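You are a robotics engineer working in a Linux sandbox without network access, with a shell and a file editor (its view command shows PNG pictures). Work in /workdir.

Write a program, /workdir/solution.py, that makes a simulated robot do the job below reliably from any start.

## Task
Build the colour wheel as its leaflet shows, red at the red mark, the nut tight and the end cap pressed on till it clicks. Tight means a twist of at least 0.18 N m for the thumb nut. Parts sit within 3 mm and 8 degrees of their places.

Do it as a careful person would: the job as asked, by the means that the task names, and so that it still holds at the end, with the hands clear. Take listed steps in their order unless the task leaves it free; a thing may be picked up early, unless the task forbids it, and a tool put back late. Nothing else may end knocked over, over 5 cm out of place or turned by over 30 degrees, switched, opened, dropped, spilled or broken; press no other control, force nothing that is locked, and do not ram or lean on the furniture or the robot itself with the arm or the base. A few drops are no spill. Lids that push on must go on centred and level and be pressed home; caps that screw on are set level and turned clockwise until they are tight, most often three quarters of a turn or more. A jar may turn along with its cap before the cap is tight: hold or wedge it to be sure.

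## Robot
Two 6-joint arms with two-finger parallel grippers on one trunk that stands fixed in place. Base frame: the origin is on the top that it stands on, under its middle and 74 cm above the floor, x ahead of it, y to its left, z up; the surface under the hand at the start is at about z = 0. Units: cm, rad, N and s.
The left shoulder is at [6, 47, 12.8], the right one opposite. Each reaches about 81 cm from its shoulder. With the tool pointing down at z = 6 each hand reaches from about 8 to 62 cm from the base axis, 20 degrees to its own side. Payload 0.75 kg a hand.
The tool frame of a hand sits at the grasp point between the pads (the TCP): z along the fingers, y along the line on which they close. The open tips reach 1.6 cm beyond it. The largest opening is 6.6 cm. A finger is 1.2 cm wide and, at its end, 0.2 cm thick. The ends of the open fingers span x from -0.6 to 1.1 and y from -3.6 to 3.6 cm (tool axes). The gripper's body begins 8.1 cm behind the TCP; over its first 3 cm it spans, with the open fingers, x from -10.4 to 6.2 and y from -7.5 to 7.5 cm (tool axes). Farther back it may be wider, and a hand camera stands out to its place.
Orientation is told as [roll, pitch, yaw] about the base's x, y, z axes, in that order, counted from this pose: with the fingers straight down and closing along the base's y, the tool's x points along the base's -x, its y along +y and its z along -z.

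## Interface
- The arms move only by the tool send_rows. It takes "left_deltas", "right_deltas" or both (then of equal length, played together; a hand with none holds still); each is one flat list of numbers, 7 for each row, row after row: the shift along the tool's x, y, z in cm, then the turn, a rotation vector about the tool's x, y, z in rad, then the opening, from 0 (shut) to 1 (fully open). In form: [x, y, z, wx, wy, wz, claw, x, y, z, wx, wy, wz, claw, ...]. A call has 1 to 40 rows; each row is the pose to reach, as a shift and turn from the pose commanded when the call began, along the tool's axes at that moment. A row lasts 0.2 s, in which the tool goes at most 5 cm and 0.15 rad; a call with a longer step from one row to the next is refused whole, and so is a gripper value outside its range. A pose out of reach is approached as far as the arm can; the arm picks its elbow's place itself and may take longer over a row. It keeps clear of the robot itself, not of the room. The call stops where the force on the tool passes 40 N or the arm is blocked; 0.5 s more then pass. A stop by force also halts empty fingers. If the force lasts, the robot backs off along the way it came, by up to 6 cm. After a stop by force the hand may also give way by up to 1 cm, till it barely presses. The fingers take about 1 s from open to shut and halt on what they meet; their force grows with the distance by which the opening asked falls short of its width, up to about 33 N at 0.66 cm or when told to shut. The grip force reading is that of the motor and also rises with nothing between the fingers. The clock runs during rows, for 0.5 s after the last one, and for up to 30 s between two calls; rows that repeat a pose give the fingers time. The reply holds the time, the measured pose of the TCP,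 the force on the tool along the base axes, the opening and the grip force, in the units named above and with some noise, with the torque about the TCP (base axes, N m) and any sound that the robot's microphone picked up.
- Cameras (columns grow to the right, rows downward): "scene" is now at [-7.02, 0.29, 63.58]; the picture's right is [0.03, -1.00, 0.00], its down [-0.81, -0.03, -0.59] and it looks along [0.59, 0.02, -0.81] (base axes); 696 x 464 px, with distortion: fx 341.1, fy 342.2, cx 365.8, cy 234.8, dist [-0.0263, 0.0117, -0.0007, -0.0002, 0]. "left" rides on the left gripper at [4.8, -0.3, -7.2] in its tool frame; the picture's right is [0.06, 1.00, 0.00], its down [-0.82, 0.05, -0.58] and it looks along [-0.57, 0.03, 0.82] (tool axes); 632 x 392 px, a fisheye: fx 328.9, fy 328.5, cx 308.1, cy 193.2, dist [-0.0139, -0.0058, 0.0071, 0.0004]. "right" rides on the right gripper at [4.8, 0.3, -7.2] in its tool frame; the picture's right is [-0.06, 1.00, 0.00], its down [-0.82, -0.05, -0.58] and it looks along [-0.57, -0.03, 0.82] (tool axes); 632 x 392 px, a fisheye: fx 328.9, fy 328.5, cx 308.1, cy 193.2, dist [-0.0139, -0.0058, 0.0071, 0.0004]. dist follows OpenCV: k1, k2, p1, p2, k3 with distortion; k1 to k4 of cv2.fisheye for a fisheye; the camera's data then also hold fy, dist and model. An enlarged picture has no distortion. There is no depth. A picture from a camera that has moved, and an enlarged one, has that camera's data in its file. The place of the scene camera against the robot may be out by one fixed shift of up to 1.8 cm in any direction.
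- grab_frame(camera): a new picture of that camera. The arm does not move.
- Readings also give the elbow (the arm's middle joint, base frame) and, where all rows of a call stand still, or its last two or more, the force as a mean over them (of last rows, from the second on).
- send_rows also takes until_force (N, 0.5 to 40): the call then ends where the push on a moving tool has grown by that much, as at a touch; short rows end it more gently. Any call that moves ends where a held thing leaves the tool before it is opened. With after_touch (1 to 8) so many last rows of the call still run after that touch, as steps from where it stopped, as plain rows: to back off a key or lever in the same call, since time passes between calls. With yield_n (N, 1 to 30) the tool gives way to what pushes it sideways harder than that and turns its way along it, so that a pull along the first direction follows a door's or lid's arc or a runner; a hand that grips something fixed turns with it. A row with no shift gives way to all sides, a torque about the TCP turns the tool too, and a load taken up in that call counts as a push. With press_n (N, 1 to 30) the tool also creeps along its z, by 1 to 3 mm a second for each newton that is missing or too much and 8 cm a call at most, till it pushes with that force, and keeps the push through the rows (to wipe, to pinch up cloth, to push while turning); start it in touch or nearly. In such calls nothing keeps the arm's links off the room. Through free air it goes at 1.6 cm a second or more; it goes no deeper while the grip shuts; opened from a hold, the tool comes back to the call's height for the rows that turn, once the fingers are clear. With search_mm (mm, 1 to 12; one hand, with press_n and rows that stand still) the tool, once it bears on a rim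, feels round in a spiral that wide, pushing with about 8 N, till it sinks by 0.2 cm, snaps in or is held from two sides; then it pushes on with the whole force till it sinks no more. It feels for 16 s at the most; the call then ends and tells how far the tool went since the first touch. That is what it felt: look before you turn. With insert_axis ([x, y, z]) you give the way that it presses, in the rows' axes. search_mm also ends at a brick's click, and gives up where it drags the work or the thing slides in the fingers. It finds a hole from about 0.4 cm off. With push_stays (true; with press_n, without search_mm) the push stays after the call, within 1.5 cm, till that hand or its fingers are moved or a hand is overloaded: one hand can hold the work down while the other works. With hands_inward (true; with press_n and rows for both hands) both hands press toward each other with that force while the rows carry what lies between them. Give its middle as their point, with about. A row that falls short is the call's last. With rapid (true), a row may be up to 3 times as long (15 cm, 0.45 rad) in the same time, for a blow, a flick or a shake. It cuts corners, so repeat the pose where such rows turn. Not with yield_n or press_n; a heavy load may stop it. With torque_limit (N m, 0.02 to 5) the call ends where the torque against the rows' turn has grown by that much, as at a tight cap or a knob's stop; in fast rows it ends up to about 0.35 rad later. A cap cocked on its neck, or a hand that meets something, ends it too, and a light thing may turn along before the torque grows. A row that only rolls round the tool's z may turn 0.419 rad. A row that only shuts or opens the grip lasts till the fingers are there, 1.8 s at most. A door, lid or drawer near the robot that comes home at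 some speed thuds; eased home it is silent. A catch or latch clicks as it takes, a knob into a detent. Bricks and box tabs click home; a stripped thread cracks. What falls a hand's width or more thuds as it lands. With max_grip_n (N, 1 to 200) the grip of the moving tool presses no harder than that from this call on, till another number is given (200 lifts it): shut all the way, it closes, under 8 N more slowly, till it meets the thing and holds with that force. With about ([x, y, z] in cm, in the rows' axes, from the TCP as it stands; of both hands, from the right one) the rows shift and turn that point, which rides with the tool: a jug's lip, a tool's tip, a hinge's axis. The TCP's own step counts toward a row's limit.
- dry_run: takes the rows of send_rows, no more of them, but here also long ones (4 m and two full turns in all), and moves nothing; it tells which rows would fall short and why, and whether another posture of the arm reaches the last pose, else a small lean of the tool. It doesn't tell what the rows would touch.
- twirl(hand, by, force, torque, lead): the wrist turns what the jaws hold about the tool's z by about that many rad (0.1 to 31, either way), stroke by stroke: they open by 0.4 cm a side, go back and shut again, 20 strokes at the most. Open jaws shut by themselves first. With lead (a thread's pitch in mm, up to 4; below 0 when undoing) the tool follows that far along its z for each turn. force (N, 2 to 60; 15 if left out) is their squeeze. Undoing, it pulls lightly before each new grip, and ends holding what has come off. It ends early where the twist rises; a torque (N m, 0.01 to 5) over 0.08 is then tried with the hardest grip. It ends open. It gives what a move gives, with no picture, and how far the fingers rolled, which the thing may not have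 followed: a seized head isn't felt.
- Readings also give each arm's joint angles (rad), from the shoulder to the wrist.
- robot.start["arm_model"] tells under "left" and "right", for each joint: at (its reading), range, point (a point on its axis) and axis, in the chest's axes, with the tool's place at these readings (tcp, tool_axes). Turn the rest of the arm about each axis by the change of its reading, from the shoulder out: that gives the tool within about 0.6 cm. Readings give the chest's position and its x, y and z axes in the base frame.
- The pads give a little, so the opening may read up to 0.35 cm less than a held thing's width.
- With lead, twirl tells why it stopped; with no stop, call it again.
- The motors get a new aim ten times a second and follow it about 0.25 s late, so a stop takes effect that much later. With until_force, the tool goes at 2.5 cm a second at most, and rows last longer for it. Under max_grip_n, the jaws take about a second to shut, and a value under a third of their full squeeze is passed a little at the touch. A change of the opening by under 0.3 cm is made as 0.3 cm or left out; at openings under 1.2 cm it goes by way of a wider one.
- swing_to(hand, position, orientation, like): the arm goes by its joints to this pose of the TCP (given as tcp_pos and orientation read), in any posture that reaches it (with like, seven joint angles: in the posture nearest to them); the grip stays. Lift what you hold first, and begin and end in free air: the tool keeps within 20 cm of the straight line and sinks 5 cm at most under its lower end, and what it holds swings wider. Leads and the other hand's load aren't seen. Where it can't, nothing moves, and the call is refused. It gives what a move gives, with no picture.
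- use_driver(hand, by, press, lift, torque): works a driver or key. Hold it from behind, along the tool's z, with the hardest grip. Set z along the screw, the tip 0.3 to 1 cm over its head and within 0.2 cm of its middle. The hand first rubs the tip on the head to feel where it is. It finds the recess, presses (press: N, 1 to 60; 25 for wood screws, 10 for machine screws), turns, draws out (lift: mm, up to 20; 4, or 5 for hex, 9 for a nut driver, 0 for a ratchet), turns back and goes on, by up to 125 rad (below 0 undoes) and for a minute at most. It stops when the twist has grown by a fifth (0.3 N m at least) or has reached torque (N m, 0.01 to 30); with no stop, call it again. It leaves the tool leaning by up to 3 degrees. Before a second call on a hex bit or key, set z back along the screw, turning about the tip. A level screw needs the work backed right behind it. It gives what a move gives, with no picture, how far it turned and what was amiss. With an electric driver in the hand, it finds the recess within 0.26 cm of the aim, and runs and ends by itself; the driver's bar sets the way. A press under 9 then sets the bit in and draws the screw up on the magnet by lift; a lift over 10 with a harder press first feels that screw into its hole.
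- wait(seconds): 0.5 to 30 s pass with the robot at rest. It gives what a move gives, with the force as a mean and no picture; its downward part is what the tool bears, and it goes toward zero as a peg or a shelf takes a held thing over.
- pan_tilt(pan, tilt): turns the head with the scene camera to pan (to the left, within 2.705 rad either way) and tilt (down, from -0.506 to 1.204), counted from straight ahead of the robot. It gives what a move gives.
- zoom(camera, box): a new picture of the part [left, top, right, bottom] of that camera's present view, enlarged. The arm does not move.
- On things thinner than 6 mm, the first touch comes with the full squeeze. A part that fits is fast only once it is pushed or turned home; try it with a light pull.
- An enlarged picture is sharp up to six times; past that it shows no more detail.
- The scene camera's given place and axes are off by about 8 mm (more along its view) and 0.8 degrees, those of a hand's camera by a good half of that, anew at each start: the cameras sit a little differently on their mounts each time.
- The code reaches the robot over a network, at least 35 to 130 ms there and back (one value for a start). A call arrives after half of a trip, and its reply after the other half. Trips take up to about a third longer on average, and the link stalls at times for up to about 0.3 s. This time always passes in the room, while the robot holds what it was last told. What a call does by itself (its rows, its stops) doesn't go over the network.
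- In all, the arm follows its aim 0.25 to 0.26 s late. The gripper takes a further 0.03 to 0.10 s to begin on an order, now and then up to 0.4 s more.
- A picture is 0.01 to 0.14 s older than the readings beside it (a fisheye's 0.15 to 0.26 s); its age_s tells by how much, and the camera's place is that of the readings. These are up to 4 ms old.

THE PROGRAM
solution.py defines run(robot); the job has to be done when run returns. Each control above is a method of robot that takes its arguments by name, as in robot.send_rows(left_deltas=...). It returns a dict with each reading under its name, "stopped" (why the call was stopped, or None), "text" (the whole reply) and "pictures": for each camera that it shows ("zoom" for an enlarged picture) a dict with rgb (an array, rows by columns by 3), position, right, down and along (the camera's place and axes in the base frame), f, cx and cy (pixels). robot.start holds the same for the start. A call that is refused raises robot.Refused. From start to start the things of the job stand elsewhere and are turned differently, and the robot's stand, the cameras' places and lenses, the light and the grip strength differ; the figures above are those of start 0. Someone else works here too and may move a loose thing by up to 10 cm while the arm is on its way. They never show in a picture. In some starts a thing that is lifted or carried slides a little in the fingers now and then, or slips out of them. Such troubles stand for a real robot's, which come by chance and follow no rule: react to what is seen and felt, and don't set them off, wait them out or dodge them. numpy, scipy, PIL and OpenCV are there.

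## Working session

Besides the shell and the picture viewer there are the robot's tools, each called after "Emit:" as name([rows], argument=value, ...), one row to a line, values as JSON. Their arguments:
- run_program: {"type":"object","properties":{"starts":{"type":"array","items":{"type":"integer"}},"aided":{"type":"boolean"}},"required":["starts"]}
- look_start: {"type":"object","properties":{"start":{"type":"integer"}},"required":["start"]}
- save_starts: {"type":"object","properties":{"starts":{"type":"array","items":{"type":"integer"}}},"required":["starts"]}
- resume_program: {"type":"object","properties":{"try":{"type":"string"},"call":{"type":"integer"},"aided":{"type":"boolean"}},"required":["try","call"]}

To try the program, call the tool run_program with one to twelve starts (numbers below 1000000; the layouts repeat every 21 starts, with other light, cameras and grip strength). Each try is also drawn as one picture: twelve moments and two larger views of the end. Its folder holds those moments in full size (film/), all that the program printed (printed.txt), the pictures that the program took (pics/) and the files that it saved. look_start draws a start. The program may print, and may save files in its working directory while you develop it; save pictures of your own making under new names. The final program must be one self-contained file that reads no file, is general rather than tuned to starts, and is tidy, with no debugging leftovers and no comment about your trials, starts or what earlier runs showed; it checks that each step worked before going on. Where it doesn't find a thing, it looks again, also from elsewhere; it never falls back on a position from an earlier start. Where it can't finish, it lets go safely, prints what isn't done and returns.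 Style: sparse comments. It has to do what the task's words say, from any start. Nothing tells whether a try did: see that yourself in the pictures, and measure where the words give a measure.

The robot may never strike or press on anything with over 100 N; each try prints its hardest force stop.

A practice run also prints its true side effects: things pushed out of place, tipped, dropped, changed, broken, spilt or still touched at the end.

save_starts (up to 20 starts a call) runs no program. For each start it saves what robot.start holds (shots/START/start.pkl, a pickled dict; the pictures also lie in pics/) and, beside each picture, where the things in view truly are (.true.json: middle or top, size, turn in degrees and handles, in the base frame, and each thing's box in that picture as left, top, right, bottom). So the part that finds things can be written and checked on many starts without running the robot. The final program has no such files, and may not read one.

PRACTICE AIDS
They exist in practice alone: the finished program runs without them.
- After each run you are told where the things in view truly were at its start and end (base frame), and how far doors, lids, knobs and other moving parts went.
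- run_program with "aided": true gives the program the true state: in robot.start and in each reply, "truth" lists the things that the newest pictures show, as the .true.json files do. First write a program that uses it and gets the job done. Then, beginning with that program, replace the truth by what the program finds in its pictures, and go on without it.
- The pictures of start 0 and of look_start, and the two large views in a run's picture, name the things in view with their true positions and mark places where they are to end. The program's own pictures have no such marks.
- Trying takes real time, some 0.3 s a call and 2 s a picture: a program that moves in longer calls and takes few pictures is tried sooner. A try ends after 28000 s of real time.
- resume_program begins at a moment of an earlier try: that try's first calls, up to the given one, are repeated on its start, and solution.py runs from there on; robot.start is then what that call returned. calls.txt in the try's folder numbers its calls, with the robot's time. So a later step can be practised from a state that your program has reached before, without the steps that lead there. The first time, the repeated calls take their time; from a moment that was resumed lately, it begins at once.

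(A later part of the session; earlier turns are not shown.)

```bash
cd /workdir/dev; cat src/a_geom.py src/b_shapes.py src/b_zparts.py
```

```text
"""Builds the colour wheel. Lengths are in cm, angles in rad.

The working frame is the wheel's: origin at the foot of the post, x toward the red mark, z up.
"""
import copy
import functools
import itertools
import time
from types import SimpleNamespace

import cv2
import numpy as np
from numpy.linalg import inv, norm
from scipy.ndimage import gaussian_filter1d, maximum_filter1d, uniform_filter1d
from scipy.optimize import least_squares
from scipy.signal import fftconvolve
from scipy.sparse.csgraph import dijkstra
from scipy.spatial.transform import Rotation

PI = np.pi
BOARD, TABLE = -1.8, -2.7
RIM, POST_TOP, POST_RADIUS, PEG_TOP, CAP_TOP = 10.72, 8.3, 0.4, 1.0, 1.5
TIP, PAD_X, FULL_OPEN = 1.6, 0.3, 6.6
DOWN = np.diag([-1.0, 1.0, -1.0, 1.0])


class Trouble(Exception):
    """A step did not work out."""


# ---------------------------------------------------------------- geometry

def pose(x=0.0, y=0.0, z=0.0, rx=0.0, ry=0.0, rz=0.0):
    T = np.eye(4)
    T[:3, :3] = cv2.Rodrigues(np.array([rx, ry, rz], float))[0]
    T[:3, 3] = x, y, z
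    return T


def unpose(T):
    return np.r_[T[:3, 3], Rotation.from_matrix(T[:3, :3]).as_rotvec()]


def frame(axes, origin):
    T = np.eye(4)
    T[:3, :3] = Rotation.from_matrix(np.array(axes, float).T).as_matrix()
    T[:3, 3] = origin
    return T


def apply(T, points):
    if T.ndim > 2:
        return points @ T[..., :3, :3].swapaxes(-1, -2) + T[..., None, :3, 3]
    return np.asarray(points) @ T[:3, :3].T + T[:3, 3]


def polar(r, angle, z=0.0):
    r, angle, z = np.broadcast_arrays(r, angle, z)
    return np.stack([r * np.cos(angle), r * np.sin(angle), z], -1).astype(float)


def yaw_of(T):
    return np.arctan2(T[1, 0] - T[0, 1], T[0, 0] + T[1, 1])


def tilt_of(T):
    return np.arccos(np.clip(T[2, 2], -1, 1))


def tipped(T):
    return tilt_of(T) > 0.9


def apart(A, B, axes=3):
    """How far poses are apart, with their turn counted as a length."""
    return norm((A - B)[..., :axes, 3], axis=-1) + 4 * norm((A - B)[..., :3, :3], axis=(-2, -1))


def first(items):
    return items[0]


def raised(T, height):
    return pose(z=height) @ T


def at_height(T, z):
    return raised(T, z - T[2, 3])


def line(a, b, spacing):
    count = max(2, round(norm(np.subtract(b, a)) / spacing))
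    return np.linspace(a, b, count + 1)[:-1]


def arc(radius, start, end, spacing):
    count = max(12, round(abs(end - start) * radius / spacing))
    return polar(radius, np.linspace(start, end, count + 1)[:-1])


# ---------------------------------------------------------------- shapes

STEP, LINE, DOUBLE_LINE = 0, 1, 2


def edges(points, tangents, kind=STEP, level=0.0, weight=1.0):
    """Rows of x, y, z, tangent, kind, the level above which things hide the edge, and weight."""
    rows = np.empty((len(points), 9))
    rows[:, :3], rows[:, 3:6], rows[:, 6:] = points, tangents, (kind, level, weight)
    return rows


def ring(radius, count, centre=(0, 0, 0), **more):
    angle = np.arange(count) * 2 * PI / count
    return edges(polar(radius, angle) + centre, polar(1, angle + PI / 2), **more)


def moved(T, rows):
    return np.c_[apply(T, rows[:, :3]), rows[:, 3:6] @ T[:3, :3].T, rows[:, 6:]]


class Shape:
    """An outline with round holes, extruded from z = foot to z = height and gripped across y."""

    def __init__(self, outline, height, width, depth, holes=(), bore=0.0, foot=0.0, spin=0.0):
        self.outline, self.height, self.width, self.depth, self.foot = outline, height, width, depth, foot
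        self.holes, self.bore, self.spin, self.faint, self.sides = holes, bore, spin, 0.05, [PI / 2]
        self.size, self.solid = norm(outline, axis=1).max(), np.vstack([outline, outline + (0, 0, height)])
        self.turns = np.array([pose(rz=a) for a in np.arange(0, 2 * PI - 0.01, spin or PI / 12)])
        self.reversed = pose(z=height, ry=PI)

    def attitudes(self):
        """The poses in which it rests, centred on the origin: upright, then on each of its sides."""
        yield np.eye(4)
        for side in self.sides:
            T = pose(rx=-PI / 2) @ pose(rz=PI / 2 - side)
            points = apply(T, self.solid)
            yield pose(*-points.mean(0)[:2], -points[:, 2].min()) @ T

    def faces(self, eye):
        """The heights of the face that is nearer to an eye and of the other one, and whether the first shows."""
        near, far = sorted((self.height, self.foot), key=lambda z: abs(z - eye[2]))
        return near, far, not self.foot <= eye[2] <= self.height

    def edges(self, view, T, level=1.0, weight=1.0):
        """The edges that a camera sees when the shape lies at T in its frame."""
        eye = inv(T)[:3, 3]
        near, far, face_on = self.faces(eye)
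        chord = np.roll(self.outline, -1, 0) - self.outline
        along = chord / norm(chord, axis=1, keepdims=True)
        middle = self.outline + chord / 2
        facing = ((eye - middle) * np.cross(along, (0, 0, 1))).sum(1) > 0
        top, foot = middle + (0, 0, near), middle + (0, 0, far)
        uv, normal = view.normals(T, top, along)
        distinct = abs(((view.project(apply(T, foot)) - uv) * normal).sum(1)) > 5
        rows = [edges(top, along, STEP, level, weight)[np.where(facing, distinct, face_on)],
                edges(foot, along, STEP, level - 0.5, weight)[facing]]
        convex = np.cross(np.roll(along, 1, 0), along)[:, 2] > 0
        for corner in self.outline[convex & (facing != np.roll(facing, 1))]:
            side = line((0, 0, self.foot), (0, 0, self.height), 0.25)[1:]
            rows.append(edges(corner + side, (0, 0, 1), STEP, level, weight))
        rows += [ring(self.bore, 16, (x, y, near), level=level, weight=weight) for x, y in self.holes if face_on]
        return np.vstack(rows)


def sector(inner, outer, half, height, depth, hole, gap):
    """A block of a ring; its y axis points away from the wheel's middle."""
    a, b = half - gap / outer, half - gap / inner
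    outline = np.vstack([arc(outer, -a, a, 0.25), line(polar(outer, a), polar(inner, b), 0.25),
                         arc(inner, b, -b, 0.25), line(polar(inner, -b), polar(outer, -a), 0.25)])
    radius = (inner + outer) / 2
    shape = Shape(apply(pose(y=-radius, rz=PI / 2), outline), height, outer - inner, depth,
                  [(side * hole[1], hole[0] - radius) for side in (-1, 1)], 0.34, spin=2 * PI)
    shape.radius, shape.sides = radius, [PI / 2, -PI / 2, -half]
    return shape


def disc(radius, height, depth=0.0, bore=0.0, foot=0.0):
    outline = polar(radius, np.arange(48) * 2 * PI / 48)
    return Shape(outline, height, 2 * radius, depth, [(0, 0)] if bore else [], bore, foot)


def needle(half, shoulder, width, height, depth, bore):
    corners = [(half, 0, 0), (shoulder, width / 2, 0), (-shoulder, width / 2, 0)]
    corners = np.vstack([corners, np.negative(corners)])
    outline = np.vstack([line(a, b, 0.3) for a, b in zip(corners, np.roll(corners, -1, 0))])
    return Shape(outline, height, width, depth, [(0, 0)], bore, spin=PI)


COLOUR_BLOCK = sector(5.5, 9.39, PI / 8, 1.5, 1.15, (7.265, 1.6), 0.07)
SHADE_BLOCK = sector(2.23, 5.29, PI / 4, 2.7, 1.0, (3.48, 1.4), 0.07)
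HUB = disc(1.75, 3.8, 1.0, 0.45)
HUB.faint = 0.025
POINTER = needle(7.8, 5.8, 1.8, 0.8, 0.62, 0.45)
COLLAR = disc(1.1, 0.8, 0.62, 0.45)
NUT = disc(1.5, 1.4, 1.0, 0.425, foot=0.5)
CAP = disc(0.745, 1.15, 0.8)
NUT.reversed = CAP.reversed = np.eye(4)
WHEEL = disc(RIM, PEG_TOP)
MOUNT, SHOULDER, FOOT = disc(11.2, 1.0), disc(7.0, 9.0), disc(5.6, 1.0)
POST = disc(POST_RADIUS, POST_TOP - 0.1)


def wheel_print():
    rows = [ring(2.19, 24, kind=LINE), ring(5.32, 60, kind=DOUBLE_LINE), ring(9.3, 100, kind=LINE), ring(RIM, 100)]
    for count, inner, outer in ((8, 5.7, 9.1), (4, 2.5, 5.1)):
        for angle in (np.arange(count) + 0.5) * 2 * PI / count:
            rows.append(edges(line(polar(inner, angle), polar(outer, angle), 0.3), polar(1, angle), LINE))
    for angle in (-MARK, MARK):
        rows.append(edges(line(polar(9.6, angle), polar(10.6, angle), 0.15), polar(1, angle)))
    return np.vstack(rows)


@functools.cache
def finger_hull(side, width):
    """Four corners at each of many sections through a finger, in the tool's frame."""
    section = [(0.55, 0.0, 0.2, TIP), (2.3, 0.4, 2.3, -3.7), (2.8, 0.5, 2.6, -5.6)]
    rings = [[(PAD_X + sx * x, side * (width / 2 + y), z) for sx in (-1, 1) for y in (near, far)]
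             for x, near, far, z in section]
    return np.vstack([np.linspace(a, b, 12) for a, b in zip(rings, rings[1:])])


def finger_edges(width):
    rows = []
    for side in (-1, 1):
        corner = np.array([-0.18, side * width / 2, TIP])
        for way in ((0.9, 0, 0), (-0.8, side * 0.215, -2.5)):
            rows.append(edges(np.linspace(corner, corner + way, 14)[1:], way / norm(way)))
    return np.vstack(rows)


def gripper_body():
    """Points on the outside of the gripper's body and its camera, in the tool's frame."""
    boxes = [((-10.4, -7.5, -11.1), (6.2, 7.5, -8.1)), ((2.5, -2.5, -9.0), (7.5, 2.5, -6.3))]
    return np.array([point for low, high in boxes for point in itertools.product(
        *(np.linspace(a, b, int((b - a) / 2) + 2) for a, b in zip(low, high)))])


MARK = np.radians(21.0)
PRINT = wheel_print()
BODY = gripper_body()
SHUT_TIPS = np.vstack([np.linspace(*finger_hull(side, 0)[[0, 11]], 60).reshape(-1, 3) for side in (-1, 1)])
PALM = np.array([(x, side * y, z) for x, y, z in ((6.6, 1.5, -11.9), (0, 8, -8.9), (-4, 7, -10.3)) for side in (-1, 1)])


# ---------------------------------------------------------------- parts and grips

LEANS = (0, 0.2, -0.2, 0.35, -0.35, 0.45, -0.45, 0.55, -0.55, -0.62)
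BARE_HAND = SimpleNamespace(tool=np.eye(4), turns=np.eye(4)[None], opening=0.0)


class Grip:
    """A way to hold a shape: the tool's pose in the shape's frame.

    The rough ones only serve to bring a part from an awkward place to a better one.
    """

    def __init__(self, shape, flip, lean, roll, along):
        self.width, self.opening, self.turns, self.rest = shape.width, shape.width + 1.2, shape.turns, np.eye(4)
        self.cost = lean_cost(lean) + 40 * abs(roll) + 8 * abs(along)
        self.rough = any((roll, along, abs(lean) > 0.4))
        self.unfit = 60 * (lean != 0 and shape in (SHADE_BLOCK, COLLAR))
        depth = shape.depth - abs(roll) * shape.width / 2
        beyond = (depth / 2 - 0.5 * abs(np.sin(lean))) / np.cos(lean)
        at = pose(y=-shape.radius) @ pose(rz=along) @ pose(y=shape.radius) if along else np.eye(4)
        self.tool = (at @ pose(z=shape.height - depth / 2, rz=flip) @ pose(rx=roll) @ pose(ry=lean) @ DOWN
                     @ pose(-PAD_X, 0, beyond - TIP))


class Righting:
    """A way to hold a shape that has tipped over, and the tilt at which it is let go to fall upright."""
    rough = True

    def __init__(self, shape, width, point, lean, twist, depth, tilt):
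        self.width, self.opening, self.turns, self.cost = width, width + 1.2, shape.turns, 25 * (tilt > 1)
        heading = pose(rz=np.arctan2(point[1], point[0]))
        self.tool = pose(*point) @ heading @ pose(ry=lean) @ pose(rz=twist) @ DOWN @ pose(-PAD_X, 0, depth - TIP)
        pivot = heading @ pose(apply(inv(heading), shape.outline)[:, 0].min())
        self.rest = pivot @ pose(ry=-tilt) @ inv(pivot)


class Push:
    """A way to shove a shape with the shut fingertips: where the tool begins and how it shifts."""
    GAP, opening = 0.9, 0.0

    def __init__(self, shape, point, way, result, yaw, lean):
        self.result, self.cost = result, lean_cost(lean) + 0.3 * norm(way)
        tool = pose(rz=yaw) @ pose(ry=lean) @ DOWN
        x, y, z = apply(tool, SHUT_TIPS).T
        low, inner = z < z.min() + max(shape.height - 0.7, 0.3), np.sign(np.cross(point, way)[2])
        back = pose(-x[low].max() - self.GAP, -inner * (inner * y[low]).max(), 0.4 - z.min())
        self.tool = pose(*point, rz=np.arctan2(way[1], way[0])) @ back @ tool
        self.shift = pose(*way * (1 + self.GAP / norm(way)))


def lean_cost(lean):
    return 8 * abs(lean) + 12 * lean ** 2


@functools.cache
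def grips(shape):
    flips = (0, PI) if shape.spin > PI else (0,)
    alongs = (0, 0.22, -0.22) if shape is COLOUR_BLOCK else (0,)
    rolls = [roll for roll in (0, 0.1, -0.1, 0.18, -0.18) if abs(roll) * shape.width < shape.depth - 0.4]
    return [Grip(shape, *how) for how in itertools.product(flips, LEANS, rolls, alongs)]


@functools.cache
def rightings(shape):
    """Grips by the two faces, which may also just move a shape, and for round shapes grips across them."""
    height = CAP_TOP if shape is CAP else shape.height
    tilt = min(np.arctan2(shape.width, height) - 0.2, 0.8)
    points = shape.outline[::len(shape.outline) // 20 if shape.spin else len(shape.outline)] + (0, 0, height / 2)
    found = [Righting(shape, height, point, PI / 2, twist, min(1.2, 0.65 * shape.width), tilt)
             for point, twist, tilt in itertools.product(points, (PI / 2, -PI / 2), (tilt, PI / 2))]
    if not shape.spin:
        found += [Righting(shape, shape.width, (0, 0, max(0.6 * height, height - 1.2)), lean, twist, 0.4, tilt)
                  for lean, twist in itertools.product((1.0, 1.15, 1.3), (0, PI))]
    return found


@functools.cache
def strokes(shape):
    """For each stroke that shoves a shape without slipping: the pushes with all turns and leans of the tool."""
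    stances = list(itertools.product(np.arange(16) * PI / 8, (0, 0.25, -0.25, 0.45, -0.45, 0.58, -0.58, -0.68)))
    chord = np.roll(shape.outline, -1, 0) - shape.outline
    inward = np.cross((0, 0, 1), chord / norm(chord, axis=1, keepdims=True))
    smooth = np.flatnonzero((np.roll(inward, 2, 0) * np.roll(inward, -3, 0)).sum(1) > 0.7)
    found = []
    for i, slant in itertools.product(smooth[::len(smooth) // 14], (-0.4, 0, 0.4)):
        step, result = apply(pose(rz=slant), 0.25 * inward[i]), np.eye(4)
        lever = np.cross((0, 0, 1), shape.outline[i])
        for count in range(1, 25):
            local = step @ result[:3, :3]
            if local @ inward[i] < 0.75 * norm(step):
                break
            turn = lever @ local / (0.45 * shape.size ** 2 + lever @ lever)
            result = result @ pose(*(local - turn * lever), rz=turn)
            if count in (10, 16, 24):
                found.append([Push(shape, shape.outline[i], count * step, result, *stance) for stance in stances])
    return found


class Part:
    def __init__(self, name, shape, colour, seat):
        self.name, self.shape, self.colour, self.seat = name, shape, colour, seat
        self.top = seat[2, 3] + shape.height
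        self.lies, self.last, self.missed, self.upset = None, None, [], False

    def odds(self, T):
        """A part that was lost is seldom far from where it was last."""
        return 1.0 if self.last is None else np.interp(norm((T - self.last)[:2, 3]), (12, 24), (1, 0.6))


def leaflet():
    """The parts in the order of the leaflet, with their colours (see tones) and their seats."""
    colours = dict(red=(-0.69, 0.86, 0.04), orange=(-0.74, 0.53, -0.87), yellow=(-0.2, 0.1, -0.85),
                   green=(-0.52, -0.46, -0.54), teal=(-0.67, -0.96, 0.07), blue=(-0.47, -0.31, 0.58),
                   purple=(-0.72, 0.39, 0.8), pink=(-0.03, 0.52, 0.37))
    shades = dict(white=(0.22, -0.03, 0.07), grey=(-0.49, -0.04, 0.07), black=(-1.05, -0.01, 0.08),
                  brown=(-0.86, 0.31, -0.21))
    parts = []
    for shape, names in ((COLOUR_BLOCK, colours), (SHADE_BLOCK, shades)):
        for k, (name, colour) in enumerate(names.items()):
            seat = pose(rz=-2 * PI * k / len(names)) @ pose(shape.radius, rz=-PI / 2)
            parts.append(Part(name + " block", shape, colour, seat))
    z = 0.0
    for name, shape, colour in (("hub", HUB, (-0.2, 0.15, -0.24)), ("pointer", POINTER, (-1.08, -0.02, 0.06)),
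                                ("collar", COLLAR, (-0.3, 0.0, 0.03)), ("thumb nut", NUT, (-0.82, 0.21, -0.9))):
        parts.append(Part(name, shape, colour, pose(z=z)))
        z += shape.height
    return parts + [Part("end cap", CAP, (-1.2, -0.01, 0.06), pose(z=POST_TOP + 0.5 - CAP_TOP))]
```

```bash
cd /workdir/dev; cat src/c_view.py src/d_find.py src/d_table.py
```

```text
# ---------------------------------------------------------------- pictures

HIDDEN = 250.0


class View:
    """A picture with its lens, and a map of what covers what."""

    def __init__(self, picture):
        self.image = picture["rgb"].astype(np.float32)
        self.size = np.array(self.image.shape[1::-1])
        self.f = np.array([picture["f"], picture.get("fy", picture["f"])])
        self.centre = np.array([picture["cx"], picture["cy"]])
        self.model, self.k = picture.get("model"), picture.get("dist")
        self.stated = frame([picture["right"], picture["down"], picture["along"]], picture["position"])
        self.levels = np.zeros(self.image.shape[:2], np.float32)
        self.shadow = 0.6 if self.model == "fisheye" else 0.2

    def project(self, points):
        xy, z, k = points[..., :2], points[..., 2:], self.k
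        if self.model == "fisheye":
            r = norm(xy, axis=-1, keepdims=True) + 1e-9
            t = np.minimum(np.arctan2(r, z), 1.5)
            xy = xy / r * t * np.polyval([k[3], k[2], k[1], k[0], 1], t * t)
        else:
            xy = np.clip(xy / np.maximum(z, 0.1), -20, 20)
            if self.model:
                r2 = np.minimum((xy * xy).sum(-1, keepdims=True), 3)
                p = np.array([k[3], k[2]])
                xy = xy * (np.polyval([k[4], k[1], k[0], 1], r2) + 2 * (xy @ p)[..., None]) + r2 * p
        return xy * self.f + self.centre

    def normals(self, T, points, tangents):
        uv = self.project(apply(T, points))
        along = self.project(apply(T, points + 0.01 * tangents)) - uv
        return uv, along[:, ::-1] * (1, -1) / (norm(along, axis=1, keepdims=True) + 1e-12)

    def sample(self, uv):
        return cv2.remap(self.image, uv.astype(np.float32), None, cv2.INTER_LINEAR, borderMode=cv2.BORDER_REPLICATE)

    @staticmethod
    def level_at(levels, uv):
        return cv2.remap(levels, uv.astype(np.float32), None, cv2.INTER_NEAREST, borderValue=HIDDEN)

    def paint(self, levels, points, level, margin=0):
        corners = np.rint(self.project(points) * 8).astype(np.int32)
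        cv2.fillPoly(levels, [corners], level, shift=3)
        if margin:
            cv2.polylines(levels, [corners], True, level, 2 * margin, shift=3)

    def cover(self, shape, T, level, levels=None, margin=0):
        levels = self.levels if levels is None else levels
        for z in np.linspace(shape.foot, shape.height, int(4 + 20 * shape.height / shape.size ** 1.5)):
            self.paint(levels, apply(T, shape.outline + (0, 0, z)), level - 0.5, margin)
        self.paint(levels, apply(T, shape.outline + (0, 0, shape.height)), level)

    def without(self, things):
        """A copy in which some (shape, pose) are masked."""
        view = copy.copy(self)
        view.levels = self.levels.copy()
        for shape, T in things:
            T = inv(self.pose) @ T
            uv = self.project(apply(T, shape.solid))
            if (uv.max(0) > 0).all() and (uv.min(0) < self.size).all():
                view.cover(shape, T, HIDDEN, margin=2)
        return view

    def cover_fingers(self, tool, width):
        for side in (-1, 1):
            hull = self.project(apply(tool, finger_hull(side, width)))
            for a, b in zip(hull, hull[1:]):
                corners = cv2.convexHull(np.rint(np.vstack([a, b])).astype(np.int32))
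                cv2.fillPoly(self.levels, [corners], HIDDEN)
                cv2.polylines(self.levels, [corners], True, HIDDEN, int(self.f[0] / 70))

    def top_view(self, T, centre, half, z, scale):
        """The plane at height z around centre, x along the rows and y along the columns."""
        x, y = (np.arange(-h, h + 1e-6, scale) + c for c, h in zip(centre, half))
        grid = np.stack(np.broadcast_arrays(x[:, None], y[None], z), -1)
        uv = self.project(apply(T, grid))
        return grid, self.sample(uv), self.level_at(self.levels, uv) == 0

    def responses(self, T, rows, span, levels):
        """How much each edge shows at each half pixel across it."""
        uv, normal = self.normals(T, rows[:, :3], rows[:, 3:6])
        across = uv[:, None] + np.arange(-span - 4, span + 4.1, 0.5)[:, None] * normal[:, None]
        along = normal[:, None, ::-1] * (1, -1)
        strip = sum(self.sample(across + k * along) for k in (-1, 0, 1))
        strip /= strip.mean((1, 2), keepdims=True) + 60

        def at(k):
            return strip[:, 8 + k:strip.shape[1] - 8 + k]

        def dip(half, inner):
            floor = sum(at(k) for k in range(-inner, inner + 1)) / (2 * inner + 1)
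            return 2 * (np.minimum(at(half), at(-half)) - floor).min(-1)

        kind = rows[:, 6:7]
        response = np.where(kind == STEP, norm(at(2) - at(-2), axis=-1), np.where(kind == LINE, dip(6, 1), dip(8, 4)))
        hidden = self.level_at(levels, across) > rows[:, 7:8]
        hidden = maximum_filter1d(hidden, 7, axis=1)[:, 8:-8]
        return uv, normal, np.where(hidden, 0, np.maximum(response, 0)), ~hidden[:, 2 * span]

    def jacobian(self, T, rows, uv, normal):
        shifted = [self.project(apply(T @ pose(*e), rows[:, :3])) for e in np.eye(6) * 1e-4]
        return ((np.array(shifted) - uv) * normal).sum(-1).T / 1e-4

    def fit(self, T, model, sigma, spans, faint=0.05, axes=np.eye(3)):
        """Refines the pose T of a model in the camera's frame; sigma tells how far off it may be along some axes.

        Wide spans are searched at random, narrow ones by least squares. Returns the pose,
        the share of the visible edges that were found, and their number.
        """
        prior, weights = T, np.kron(np.eye(2), axes) / np.reshape(sigma, (6, 1))
        sure = weights.T @ weights
        random = np.random.default_rng(0)
        for span in spans:
            rows, levels = model(T)
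            uv, normal, response, visible = self.responses(T, rows, span, levels)
            if visible.sum() < 10:
                return T, 0.0, 0
            J = self.jacobian(T, rows, uv, normal)
            away = unpose(inv(prior) @ T)
            step = np.zeros(6)
            if span > 6:
                score = np.clip(response / (4 * faint), 0, 1) * rows[:, 8:9]
                spread = np.linalg.cholesky(inv(J[visible].T @ J[visible] * 9 / span ** 2 / visible.sum() + sure))
                for scale in (0.7, 0.45, 0.3, 0.18, 0.1):
                    blur = max(1.0, span * scale * 0.3)
                    soft = gaussian_filter1d(maximum_filter1d(score, int(2 * blur) | 1, axis=1), blur, axis=1)
                    tries = step + random.normal(size=(600, 6)) @ spread.T * scale
                    column = np.clip(np.rint((tries @ J.T + span) * 2).astype(int), 0, 4 * span)
                    total = soft[np.arange(len(J)), column].sum(1) - 0.5 * np.square((tries + away) @ weights.T).sum(1)
                    step = tries[np.argsort(-total)[:6]].mean(0)
            else:
                offsets = np.arange(-span, span + 0.1, 0.5)
                peaks = np.where(response[:, 1:-1] >= np.maximum(response[:, 2:], response[:, :-2]), response[:, 1:-1], 0)
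                j = 1 + np.argmax(peaks * np.exp(-0.5 * (offsets[1:-1] / span) ** 2), 1)
                i = np.arange(len(J))
                a, b, c = response[i, j - 1], response[i, j], response[i, j + 1]
                found = offsets[j] + np.clip(0.25 * (a - c) / np.minimum(a - 2 * b + c, -1e-6), -0.3, 0.3)
                strength = np.clip((peaks[i, j - 1] - faint) / (2 * faint), 0, 1) * visible * (np.minimum(a, c) > 0)
                for _ in range(6):
                    w = rows[:, 8] * strength / (1 + ((found - J @ step) * 5 / span) ** 2)
                    step = np.linalg.solve(J.T @ (J * w[:, None]) + sure, J.T @ (w * found) - sure @ away)
            T = T @ pose(*step)
        good = ((strength > 0) & (abs(found - J @ step) < 1.0)).sum()
        return T, good / visible.sum(), good

    def fit_shape(self, shape, T, sigma, spans, axes=np.eye(3)):
        def model(T):
            levels = np.zeros_like(self.levels)
            near, _, face_on = shape.faces(inv(T)[:3, 3])
            self.paint(levels, apply(T, shape.outline + (0, 0, near)), float(face_on))
            levels = cv2.erode(levels, np.ones((5, 5), np.uint8))
            return shape.edges(self, T), np.maximum(levels, self.levels)
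        return self.fit(T, model, sigma, spans, shape.faint, axes)

    def fit_wheel(self, T, placed, sigma, spans):
        def model(T):
            levels, rows = np.zeros_like(self.levels), [PRINT]
            for shape, seat in sorted(placed, key=lambda item: item[0].height + item[1][2, 3]):
                level = 10 * (shape.height + seat[2, 3])
                self.cover(shape, T @ seat, level, levels)
                if len(shape.holes) == 2:
                    rows.append(moved(seat, shape.edges(self, T @ seat, level, 0.3)[::2]))
            self.cover(POST, T, 10 * POST_TOP, levels)
            return np.vstack(rows), np.maximum(levels, self.levels)
        return self.fit(T, model, sigma, spans)


# ---------------------------------------------------------------- finding things

def find_wheel(view, guess, reach, fitted=()):
    """The pose of the wheel in the camera's frame, sought by its pale rim within reach of a guess."""
    scale = 0.25
    grid, top, seen = view.top_view(guess, (0, 0), (reach + 14, reach + 14), 0, scale)
    pale = np.log(top[..., 2] + 10)
    pale[~seen] = pale[seen].mean()
    r = np.hypot(*np.mgrid[-52:53, -52:53]) * scale
    face, around = (r < RIM) & (r > (9.6 if fitted else -1)), (r > RIM) & (r < 13)
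    score = cv2.matchTemplate(pale, (face / face.sum() - around / around.sum()).astype(np.float32), cv2.TM_CCORR)
    i, j = np.unravel_index(score.argmax(), score.shape)
    angles = np.arange(180) * PI / 90

    def marked(T):
        """For each turn of the wheel, how much of the red mark shows where it belongs, or may be hidden there."""
        uv = view.project(apply(T, polar(np.linspace(9.4, 10.8, 6)[:, None], angles)))
        rim = view.sample(uv)
        red = tones(rim, np.median(rim[2:4], (0, 1)))[..., 1] > 0.6
        red = np.maximum(red, 0.35 * (view.level_at(view.levels, uv) > 0))
        return uniform_filter1d(np.minimum(2 * red.mean(0), 1), 21, mode="wrap")

    def refine(T):
        T, share, count = view.fit_wheel(T, fitted, (1, 1, 1, 0.05, 0.05, 0.08), (30, 15, 8, 4, 3, 2))
        as_guessed = abs(yaw_of(inv(guess) @ T)) < 0.2
        fits.append((share * count * (0.5 + marked(T)[0]) * (1.3 if as_guessed else 1), T, share))
        return T

    fits = []
    for turn in (0, 0.3, -0.3):
        T = refine(guess @ pose(*grid[i + 52, j + 52], rz=turn))
        refine(T @ pose(rz=angles[marked(T).argmax()]))
        _, T, share = max(fits, key=first)
        if share > 0.7:
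            break
    return T, share


def tones(rgb, white):
    """Log lightness, redness and blueness against the wheel's bare face."""
    c = np.log((rgb + 8) / (white + 8))
    return np.stack([c.mean(-1), c[..., 0] - c[..., 1], c[..., 2] - c[..., 1]], -1)


def likeness(tone, part, shadow):
    """1 where a tone fits a part's colour, which a shadow may darken by the given amount."""
    colour, leeway = part.colour, {HUB: 2, COLLAR: 1.5}.get(part.shape, 1)
    light = tone[..., 0] - colour[0]
    light = np.where(light < 0, np.minimum(light + shadow, 0), light * (0.4 if part.shape is COLLAR else 1))
    hue = np.array(colour[1:])
    strength = np.clip(tone[..., 1:] @ hue / (hue @ hue), 0.7, 1.2)
    off = norm(tone[..., 1:] - strength[..., None] * hue, axis=-1)
    like = np.exp(-0.5 * ((light / (0.22 + 0.3 * norm(hue))) ** 2 + (off / (0.09 + 0.08 * norm(hue))) ** 2) / leeway ** 2)
    return np.maximum(like, 0.4 * (part.shape is COLLAR))  # steel mirrors what is around it


def grain(image, floor):
    """The direction of the edges at each pixel as a vector of the doubled angle, shorter where they are faint."""
    x, y = np.gradient(np.atleast_3d(image), axis=(0, 1))
    return np.dstack([(x * x - y * y).sum(-1), 2 * (x * y).sum(-1)]) / ((x * x + y * y).sum(-1, keepdims=True) + floor ** 2)


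def stencils(shape, T, slant, scale):
    """Filters for the face of a shape against its surroundings, its holes and its outline, as they show at z = 0."""
    half = int((shape.size + 0.9 + tipped(T) * shape.height) / scale)
    face, holes = np.zeros((2, 2 * half + 1, 2 * half + 1), np.uint8)

    def cells(points):
        points = apply(T, points)
        return np.rint(((points - points[:, 2:] * slant)[:, 1::-1] / scale + half) * 8).astype(np.int32)

    near, _, face_on = shape.faces(apply(inv(T), 40 * slant))
    cv2.fillPoly(face, [cv2.convexHull(cells(shape.solid)) if tipped(T) else cells(shape.outline + (0, 0, near))], 1, shift=3)
    for x, y in shape.holes if face_on else ():
        cv2.fillPoly(holes, [cells(ring(0.8 * shape.bore, 12, (x, y, near))[:, :3])], 1, shift=3)
    outline = grain(cv2.GaussianBlur(np.float32(face > holes), (0, 0), 0.7), 0.3)
    around = cv2.distanceTransform(1 - face, cv2.DIST_L2, 3) * scale
    band = (around > 0.1) & (around < 0.8)
    face = cv2.erode(face, np.ones((3, 3), np.uint8)) > cv2.dilate(holes, np.ones((3, 3), np.uint8))
    face, band, holes = (np.float32(cells / max(cells.sum(), 1)) for cells in (face, band, holes))
    by_face, by_holes = (0.1, 1.0) if shape is HUB else (0.8, 0.9)  # the hub has the colour of the board
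    return np.dstack([by_face * (face - 0.6 * band), by_holes * (holes - 2 * face) * holes.any(),
                      outline / norm(outline, axis=-1).sum()]).astype(np.float32)


def bare_face(view, T):
    uv = view.project(apply(T, polar(np.array([[6.3], [8.5], [10]]), np.arange(60) * PI / 30)))
    return np.median(view.sample(uv)[view.level_at(view.levels, uv) == 0], 0)


def candidates(view, part, attitude, centre, half, foot, scale, count):
    """Likely places of a part in an attitude around centre, with their scores, the best first."""
    shape = part.shape
    middle = apply(attitude, shape.solid.mean(0) if tipped(attitude) else (0, 0, shape.height))[2]
    z = foot + (CAP_TOP / 2 if shape is CAP else middle)
    slant = (view.pose[:3, 3] - (*centre, z)) / (view.pose[2, 3] - z)
    grid, top, seen = view.top_view(inv(view.pose), centre, np.add(half, shape.size + 1), z, scale / 2)
    lines = grain(cv2.GaussianBlur(np.log(top + 20), (0, 0), 0.7), 0.04) * seen[..., None]
    grid, seen, top, lines = grid[::2, ::2], seen[::2, ::2], *(cv2.GaussianBlur(x, (0, 0), 1.0)[::2, ::2] for x in (top, lines))
    tone = tones(top, view.white).astype(np.float32)
    like = (likeness(tone, part, view.shadow + 0.3 * tipped(attitude)) * seen).astype(np.float32)
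    plug = cv2.getStructuringElement(cv2.MORPH_ELLIPSE, (int(1.3 / scale) | 1,) * 2)
    dark = np.clip(cv2.morphologyEx(tone[..., 0].copy(), cv2.MORPH_BLACKHAT, plug) / 0.7, 0, 1)
    dark *= cv2.morphologyEx(like, cv2.MORPH_CLOSE, plug)
    cues = np.dstack([like, dark, lines]).astype(np.float32)
    best, best_yaw = np.full(like.shape, -1.0), np.zeros(like.shape)
    yaws = np.arange(0, 2 * PI if tipped(attitude) else max(shape.spin, 0.01), 4 * scale / max(shape.size, shape.height))
    for yaw in yaws if like.max() > 0.3 else []:
        stencil = stencils(shape, pose(z=-middle, rz=yaw) @ attitude, slant, scale)
        score = fftconvolve(cues, stencil[::-1, ::-1], "same", (0, 1)).sum(-1)
        best_yaw[score > best] = yaw
        best = np.maximum(best, score)
    best[(abs(grid[..., :2] - centre) > half).any(-1)] = -1
    found = []
    while len(found) < count and best.max() > 0.15:
        i = np.unravel_index(best.argmax(), best.shape)
        found.append((best[i], pose(*grid[i][:2], foot, rz=best_yaw[i])))
        best[norm(grid - grid[i], axis=-1) < 2] = -1
    return found


def colour_match(view, part, T):
    """How well a part that lies at T in the camera's frame shows its colour."""
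    shape, lying = part.shape, tipped(view.pose @ T)
    uv = view.project(apply(T, np.multiply.outer((0.68, 0.85), shape.outline) + (0, 0, shape.height / (1 + lying))))
    seen = view.level_at(view.levels, uv) == 0
    like = likeness(tones(view.sample(uv), view.white), part, view.shadow + 0.3 * lying)
    return like[seen].sum() / max(seen.sum(), seen.size / 2)


def measure(view, part, guess, sigma):
    """Refines a rough pose of a part. Returns how well it fits, and the pose."""
    span = int(np.clip(view.f[0] / norm((guess - view.pose)[:3, 3]) * (0.8 + sigma), 7, 30))
    spans = [s for s in (span, span // 2) if s > 6] + [5, 3, 2]
    sigma = 0.4, 0.4, 0.1 + 2 * sigma, sigma, sigma, 0.12
    T, share, _ = view.fit_shape(part.shape, inv(view.pose) @ guess, sigma, spans, guess[:3, :3])
    return share * colour_match(view, part, T) ** 0.5 * part.odds(guess), view.pose @ T


def rests(view, shape, T, table):
    """Ways in which a shape may rest, with their uncertainty, if it shows where it would at T."""
    eye, top = view.pose[:3, 3], apply(T, (0, 0, shape.height))
    above = top[2] - apply(T, shape.solid)[:, 2].min()
    low, high, slope = table.support(shape, T)
    ways = [(foot, 0) for foot in np.linspace(low, high, 2 * max(1, round(high - low)) + 1)[1::2]]
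    ways += [(low + 0.5 * (high - low), steep) for steep in (1, 1.7) if high > low and not tipped(T)]
    for foot, steep in ways:
        centre = eye + (top - eye) * (foot + above - eye[2]) / (top[2] - eye[2])
        tilt = pose(*centre, *np.clip(steep * np.cross(slope, (0, 0, 1)), -0.7, 0.7))
        yield tilt @ pose(*-top) @ T, 0.2 if high > low else 0.02 + 0.04 * tipped(T)


def measure_near(view, part, attitude, place, scale, table):
    """The fits of a part in an attitude near a rough place."""
    shape, fits = part.shape, []
    for _, place in candidates(view, part, attitude, place[:2, 3], (1.3, 1.3), place[2, 3], scale, 1):
        for flip in (0, PI) if shape.spin > PI else (0,):
            fits += [measure(view, part, *rest) for rest in rests(view, shape, place @ pose(rz=flip) @ attitude, table)]
    return [(fit * open_face(view, T), T) for fit, T in fits if table.bears(apply(T, shape.solid))]


def open_face(view, T):
    """Less than 1 where a part at T shows edge on, as any two parallel lines might."""
    ray = (view.pose - T)[:3, 3]
    return np.interp(abs(ray @ T[:3, 2]) / norm(ray), (0.1, 0.3), (0.65, 1))


def locate(views, part, table, guess=None):
    """The best fitting pose of a part in any of some (view, centre, half size, height), and how well it fits."""
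    coarse, attitudes = min(0.4, part.shape.width / 8), list(part.shape.attitudes())[:None if part.upset else 1]
    fits = [(0.0, None)] + [measure(view, part, guess, 0.1 if tipped(guess) else 0.02 + tilt_of(guess) / 2)
                            for view, *_ in views if guess is not None]
    for looks in attitudes[:2]:
        rough = [(score * part.odds(place), view, place) for view, centre, half, foot in views if max(map(first, fits)) < 0.8
                 for score, place in candidates(view, part, looks, centre, half, foot, coarse, 5) if table.bears(place[:3, 3])]
        rough.sort(key=lambda item: -item[0])
        for (rank, (score, view, place)), attitude in itertools.product(enumerate(rough[:12]), attitudes):
            if max(map(first, fits)) < (0.9 if rank < 5 and score > 0.6 * rough[0][0] else 0.55):
                fits += measure_near(view, part, attitude, place, coarse / 2.5, table)
    return max(fits, key=first)
# ---------------------------------------------------------------- the table

class Table:
    """What stands where, as a map of heights."""
    CELL, CORNER, SIZE = 0.25, np.array([-60.0, -90.0]), (480, 720)

    def __init__(self, view, base, shoulders):
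        grid, top, seen = view.top_view(inv(view.pose), (0, 0), (30, 60), BOARD, 0.25)
        tone = tones(cv2.GaussianBlur(top, (0, 0), 1), view.white)
        wood = (tone[..., 1] - tone[..., 2] > 0.22) & (tone[..., 1] > 0.05) & (tone[..., 2] < -0.1) & seen
        wood = cv2.morphologyEx(wood.astype(np.uint8), cv2.MORPH_OPEN, np.ones((5, 5), np.uint8))
        wood[norm(grid[..., :2], axis=-1) < RIM + 1] = 1
        labels = cv2.connectedComponents(wood)[1]
        wood = labels == labels[120, 240]
        local = apply(inv(base), grid[wood])
        spans = []
        for axis in (0, 1):
            counts, bins = np.histogram(local[:, axis], np.arange(-100, 100, 0.5))
            full = np.flatnonzero(counts > 0.5 * np.percentile(counts[counts > 0], 70))
            spans.append((bins[full[0]], bins[full[-1] + 1]))
        (near, far), (right, left) = self.spans = spans
        cells = np.stack(np.indices(self.SIZE), -1) * self.CELL + self.CORNER
        x, y, _ = np.moveaxis(apply(inv(base), np.dstack([cells, np.zeros(self.SIZE)])), -1, 0)
        self.floor = self.surface = np.where((x > near) & (y > right) & (y < left), BOARD, TABLE).astype(np.float32)
        leaflets = np.where(x > far, BOARD + 1.25 * (x - far), TABLE)
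        walls = np.where((np.hypot(x, y) < 4) | (abs(y) > 58), 80, TABLE)
        self.robot = [(FOOT, base)] + [(shape, base @ pose(*at[:2])) for at in shoulders for shape in (MOUNT, SHOULDER)]
        self.fixed = np.maximum.reduce([self.floor, leaflets, walls]).astype(np.float32)

    def at(self, heights, points):
        cells = np.clip(np.rint((points[..., :2] - self.CORNER) / self.CELL).astype(int), 0, np.subtract(self.SIZE, 1))
        return heights[cells[..., 0], cells[..., 1]]

    def bears(self, points):
        """Whether something can lie there, or would be within the leaflets."""
        return (self.at(self.fixed, points) - self.at(self.floor, points)).mean() < 0.35

    def support(self, shape, T):
        """The lowest and the highest at which a shape may rest there, and the slope of the ground."""
        around = apply(T, 1.15 * shape.outline)
        under = self.at(self.surface, around)
        core = self.at(self.surface, apply(T, polar(min(shape.size, 1.2), np.arange(8) * PI / 4)))
        slope = np.linalg.lstsq(around - around.mean(0), under - under.mean(), rcond=1e-3)[0] * (1, 1, 0)
        if under.max() > BOARD + 0.1:
            return min(under.min(), 0.0), under.max(), slope
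        return core.min() if core.min() == under.max() else under.min(), under.max(), slope

    def heights(self, things, margin, ground=None):
        """The map with some (shape, pose) on it, everything widened by a margin."""
        heights = (self.fixed if ground is None else ground).copy()
        for top, shape, T in sorted(((apply(T, shape.solid)[:, 2].max(), shape, T) for shape, T in things), key=first):
            cells = np.rint((apply(T, shape.solid)[:, :2] - self.CORNER) / self.CELL)[:, ::-1].astype(np.int32)
            cv2.fillPoly(heights, [cv2.convexHull(cells) if tipped(T) else cells[:len(shape.outline)]], float(top))
        width = 2 * round(margin / self.CELL) + 1
        return cv2.dilate(heights, cv2.getStructuringElement(cv2.MORPH_ELLIPSE, (width, width)))

    def clearance(self, heights, points):
        return (points[..., 2] - self.at(heights, points)).min(-1)
```

```bash
cd /workdir/dev; cat dev.py x1.py x2.py peck.py lib.py ed.py r.sh n.sh
```

```text
# ---- dev only
import pickle, time, traceback, os
np.set_printoptions(suppress=True, precision=2, linewidth=200)
LOG = []
NOTES = open("notes.txt", "w")
def note(*a):
    a = [np.r_[x[:3], np.degrees(x[3:])] if isinstance(x, np.ndarray) and x.shape == (6,) and a[0] != "calib" else round(float(x), 2) if isinstance(x, (float, np.floating)) else x for x in a]
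    print(f"#{CALL0 + len(LOG)}", *a, file=NOTES, flush=True)
CALL0 = 0
class Rec:
    def __init__(s, r): s.r = r; s.start = r.start; s.Refused = r.Refused
    def __getattr__(s, n):
        def f(**k):
            r = getattr(s.r, n)(**k)
            LOG.append((n, k, {a: b for a, b in r.items() if a != "pictures"}))
            if r.get("stopped"): note("STOP", r["stopped"])
            for l in r["text"].splitlines():
                if not l.startswith(("t:", "left", "right", "chest", "head", "every row", "stopped in")) and n not in ("zoom", "grab_frame"): note("TEXT", l)
            return r
        return f
VIEWS = []
def _wrap(name):
    old = getattr(View, name)
    def f(self, *a, **k):
        r = old(self, *a, **k)
        VIEWS.append((getattr(self, "call", -1), name, r, [x for x in a if isinstance(x, np.ndarray)], next((n for n, s in SHAPES.items() if s is a[0]), None)))
        return r
    setattr(View, name, f)
SHAPES = {n: globals()[n] for n in "COLOUR_BLOCK SHADE_BLOCK HUB POINTER COLLAR NUT CAP".split()}
_wrap("fit_shape"); _wrap("fit_wheel")
_init = View.__init__
def _vi(self, p): _init(self, p); self.call = CALL0 + len(LOG)
View.__init__ = _vi
POSES = {}
def _keep(cls, name):
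    old = getattr(cls, name)
    def f(self, *a, **k):
        v = old(self, *a, **k)
        POSES[v.call] = {n: getattr(v, n, None) for n in ("pose", "mount", "white")}; POSES[v.call]["width"] = getattr(self, "width", None)
        return v
    setattr(cls, name, f)
_keep(Arm, "look"); _keep(Builder, "close_up"); _keep(Builder, "overview")
def state(b):
    return dict(call=CALL0 + len(LOG), b={k: v for k, v in b.__dict__.items() if k not in ("robot", "arms", "parts", "placed", "table", "active", "lens", "held", "grip", "setback")},
                lens={k: v for k, v in b.lens.__dict__.items() if k not in ("image", "levels")},
                arms=[{k: v for k, v in a.__dict__.items() if k != "robot"} for a in b.arms], lies=[p.lies for p in b.parts],
                placed=[b.parts.index(p) for p in b.placed], active=b.arms.index(b.active) if b.active else None)
STATES = {}
def check(b, tag):
    STATES[tag] = pickle.loads(pickle.dumps(state(b))); note("CHECKPOINT", tag)
def restore(robot, run, tag):
    global CALL0
    d = pickle.load(open(f"/workdir/runs/{run}/log.pkl", "rb")); s = d["states"][tag]; CALL0 = s["call"]
    b = Builder.__new__(Builder); b.__dict__.update(s["b"]); b.robot = robot; b.arms = []; b.setback = (Trouble, robot.Refused, np.linalg.LinAlgError)
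    for x in s["arms"]:
        a = Arm.__new__(Arm); a.__dict__.update(x); a.setbacks = []; a.snapped = False; a.robot = robot; b.arms.append(a)
    b.parts = leaflet(); b.held = b.grip = b.aim = None; b.wheel_lost = False
    for p, l in zip(b.parts, s["lies"]): p.lies = l
    b.placed = [b.parts[i] for i in s["placed"]]; b.active = None if s["active"] is None else b.arms[s["active"]]
    b.table = Table.__new__(Table); b.table.__dict__.update(d["table"]); b.table.robot = [(FOOT, b.arms[0].base)] + [(h, b.arms[0].base @ pose(*a.shoulder[:2])) for a in b.arms for h in (MOUNT, SHOULDER)]; b.lens = View.__new__(View); b.lens.__dict__.update(s["lens"])
    return b
def dump(b):
    pickle.dump(dict(log=LOG, views=VIEWS, poses=POSES, states=STATES, table={k: v for k, v in b.table.__dict__.items() if k != "robot"} if b and b.table else None, call0=CALL0), open("log.pkl", "wb"))
def run(robot):
    b = Builder(Rec(robot))
    try:
        b.prepare()
        check(b, "ready")
        for i in range(17):
            b.assemble(b.parts[i]); check(b, i)
        b.park(b.active)
    except Exception:
        traceback.print_exc(file=NOTES)
    dump(b); NOTES.flush()
exec(open("/workdir/dev/peck.py").read())
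def run(robot):
    b = restore(Rec(robot), "032_start37", 15)
    b.thread = lambda seat: pecks(b, seat)
    try:
        b.assemble(b.parts[16])
    except Exception:
        traceback.print_exc(file=NOTES)
    del b.thread
    dump(b); NOTES.flush()
def pecks(b, seat):
    arm = b.active
    for k, (dx, dy) in enumerate([(x, y) for y in (0, .15, -.15) for x in (0, .12, -.12, .24, -.24, .36, -.36)] + [(0, 0)] * 5):
        if k % 7 == 0 or k > 20: b.take_aim(seat, POST_TOP + 1)
        s = seat @ pose(dx, dy)
        arm.glide(b.over(s, POST_TOP + 0.35), 0.3)
        arm.settle(b.over(s, POST_TOP + 0.35), 0.08, 0.25, b.hold[:3, 3], 4)
        a = b.off(seat); b.lower(POST_TOP - 0.05); c = b.off(seat); b.lower(POST_TOP - 0.45); e = b.off(seat)
        note("PECK", a[:3], c[:3], e[:3], np.degrees(e[3:] - a[3:]), arm.push, "SUNK" if e[2] < 8.08 else "")
        arm.glide(b.over(s, POST_TOP + 0.8), 0.3)
    raise KeyError
import os,glob,json,pickle,sys
from PIL import Image
_d=os.path.dirname(os.path.abspath(__file__))
note=lambda *a:None
exec(compile(''.join(open(f).read() for f in sorted(glob.glob(_d+'/src/*.py'))),'sol','exec'))
np.set_printoptions(suppress=True,precision=3,linewidth=170)
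def load(path):
    d=json.load(open(path+'.json')); d['rgb']=np.array(Image.open(path+'.png').convert('RGB')); return d
def draw(v,items,s=2,mask=True):
    im=v.image.copy()
    if mask: im[v.levels>=HIDDEN,2]+=50
    im=cv2.resize(np.clip(im,0,255).astype(np.uint8),None,fx=s,fy=s,interpolation=cv2.INTER_CUBIC)
    for T,P in items:
        for u in v.project(apply(T,P[:,:3])):
            cv2.circle(im,tuple(np.rint(((u+.5)*s-.5)*8).astype(int).tolist()),6,(0,255,0),-1,cv2.LINE_AA,3)
    return im
def grid(ims,cols,out='/tmp/a.png'):
    H=max(i.shape[0] for i in ims); W=max(i.shape[1] for i in ims); rows=-(-len(ims)//cols)
    o=np.zeros((rows*H,cols*W,3),np.uint8)
    for k,i in enumerate(ims): o[k//cols*H:k//cols*H+i.shape[0],k%cols*W:k%cols*W+i.shape[1]]=i
    Image.fromarray(o).save(out)
import types
def runlog(run): return pickle.load(open(f'{_d}/../runs/{run}/log.pkl','rb'))
def view_of(run,call,d=None):
    d=d or runlog(run); calls=[d['call0']+i for i,l in enumerate(d['log'],1) if l[0] in('zoom','grab_frame')]
    fs=sorted(glob.glob(f'{_d}/../runs/{run}/pics/*.json'),key=lambda f:int(os.path.basename(f).split('_')[0])); f=fs[len(fs)-len(calls)+calls.index(call)][:-5]
    v=View(load(f)); v.__dict__.update(d['poses'].get(call,{}))
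    if getattr(v,'mount',None) is not None: v.cover_fingers(inv(v.mount),v.width)
    return v
def table_of(d):
    t=Table.__new__(Table); t.__dict__.update(d["table"]); t.surface=t.floor; A=d["states"]["ready"]["arms"]; t.robot=[(FOOT,A[0]["base"])]+[(h,A[0]["base"]@pose(*a["shoulder"][:2])) for a in A for h in (MOUNT,SHOULDER)]; return t
def builder_of(run,tag,d=None):
    d=d or runlog(run); s=d['states'][tag]
    b=Builder.__new__(Builder); b.__dict__.update(s['b']); b.arms=[]
    for x in s['arms']:
        a=Arm.__new__(Arm); a.__dict__.update(x); a.setbacks=[]; b.arms.append(a)
    b.parts=leaflet(); b.held=b.grip=b.aim=None
    for p,l in zip(b.parts,s['lies']): p.lies=l
    b.placed=[b.parts[i] for i in s['placed']]; b.active=None
    t=b.table=Table.__new__(Table); t.__dict__.update(d['table']); A=b.arms
    t.robot=[(FOOT,A[0].base)]+[(h,A[0].base@pose(*a.shoulder[:2])) for a in A for h in (MOUNT,SHOULDER)]
    return b
def crop(v,shape,T,half=60,s=3):
    Tc=inv(v.pose)@T; im=draw(v,[(Tc,shape.edges(v,Tc))],s,False); u=(v.project(Tc[:3,3])*s).astype(int); h=half*s
    return np.pad(im,((h,h),(h,h),(0,0)))[max(u[1],0):u[1]+2*h,max(u[0],0):u[0]+2*h]
def sub(f,a,b):
    f='/workdir/dev/src/'+f; s=open(f).read(); assert a in s,(f,a); open(f,'w').write(s.replace(a,b,1))
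def cut(f,a,b,new):
    f='/workdir/dev/src/'+f; s=open(f).read(); i=s.index(a); j=s.index(b,i) if b else len(s); open(f,'w').write(s[:i]+new+s[j:])
#!/bin/bash
for d in "$@"; do echo "== $d"; grep -E "TROUBLE|STOP|refused|tight|pressed|heard|Error|None [0-9.-]+$" $d/notes.txt | grep -v -E "it sank|torque grew" | cut -c1-170; echo "searches: $(grep -c 'first touch' $d/notes.txt)"; done
#!/bin/bash
awk -v a=$2 -v b=$3 '{n=substr($1,2)+0; if (n>=a && n<=b) print}' ../runs/$1/notes.txt | grep -v -E "stops so far|hardest press|${4:-zzzz}" | cut -c1-210
```

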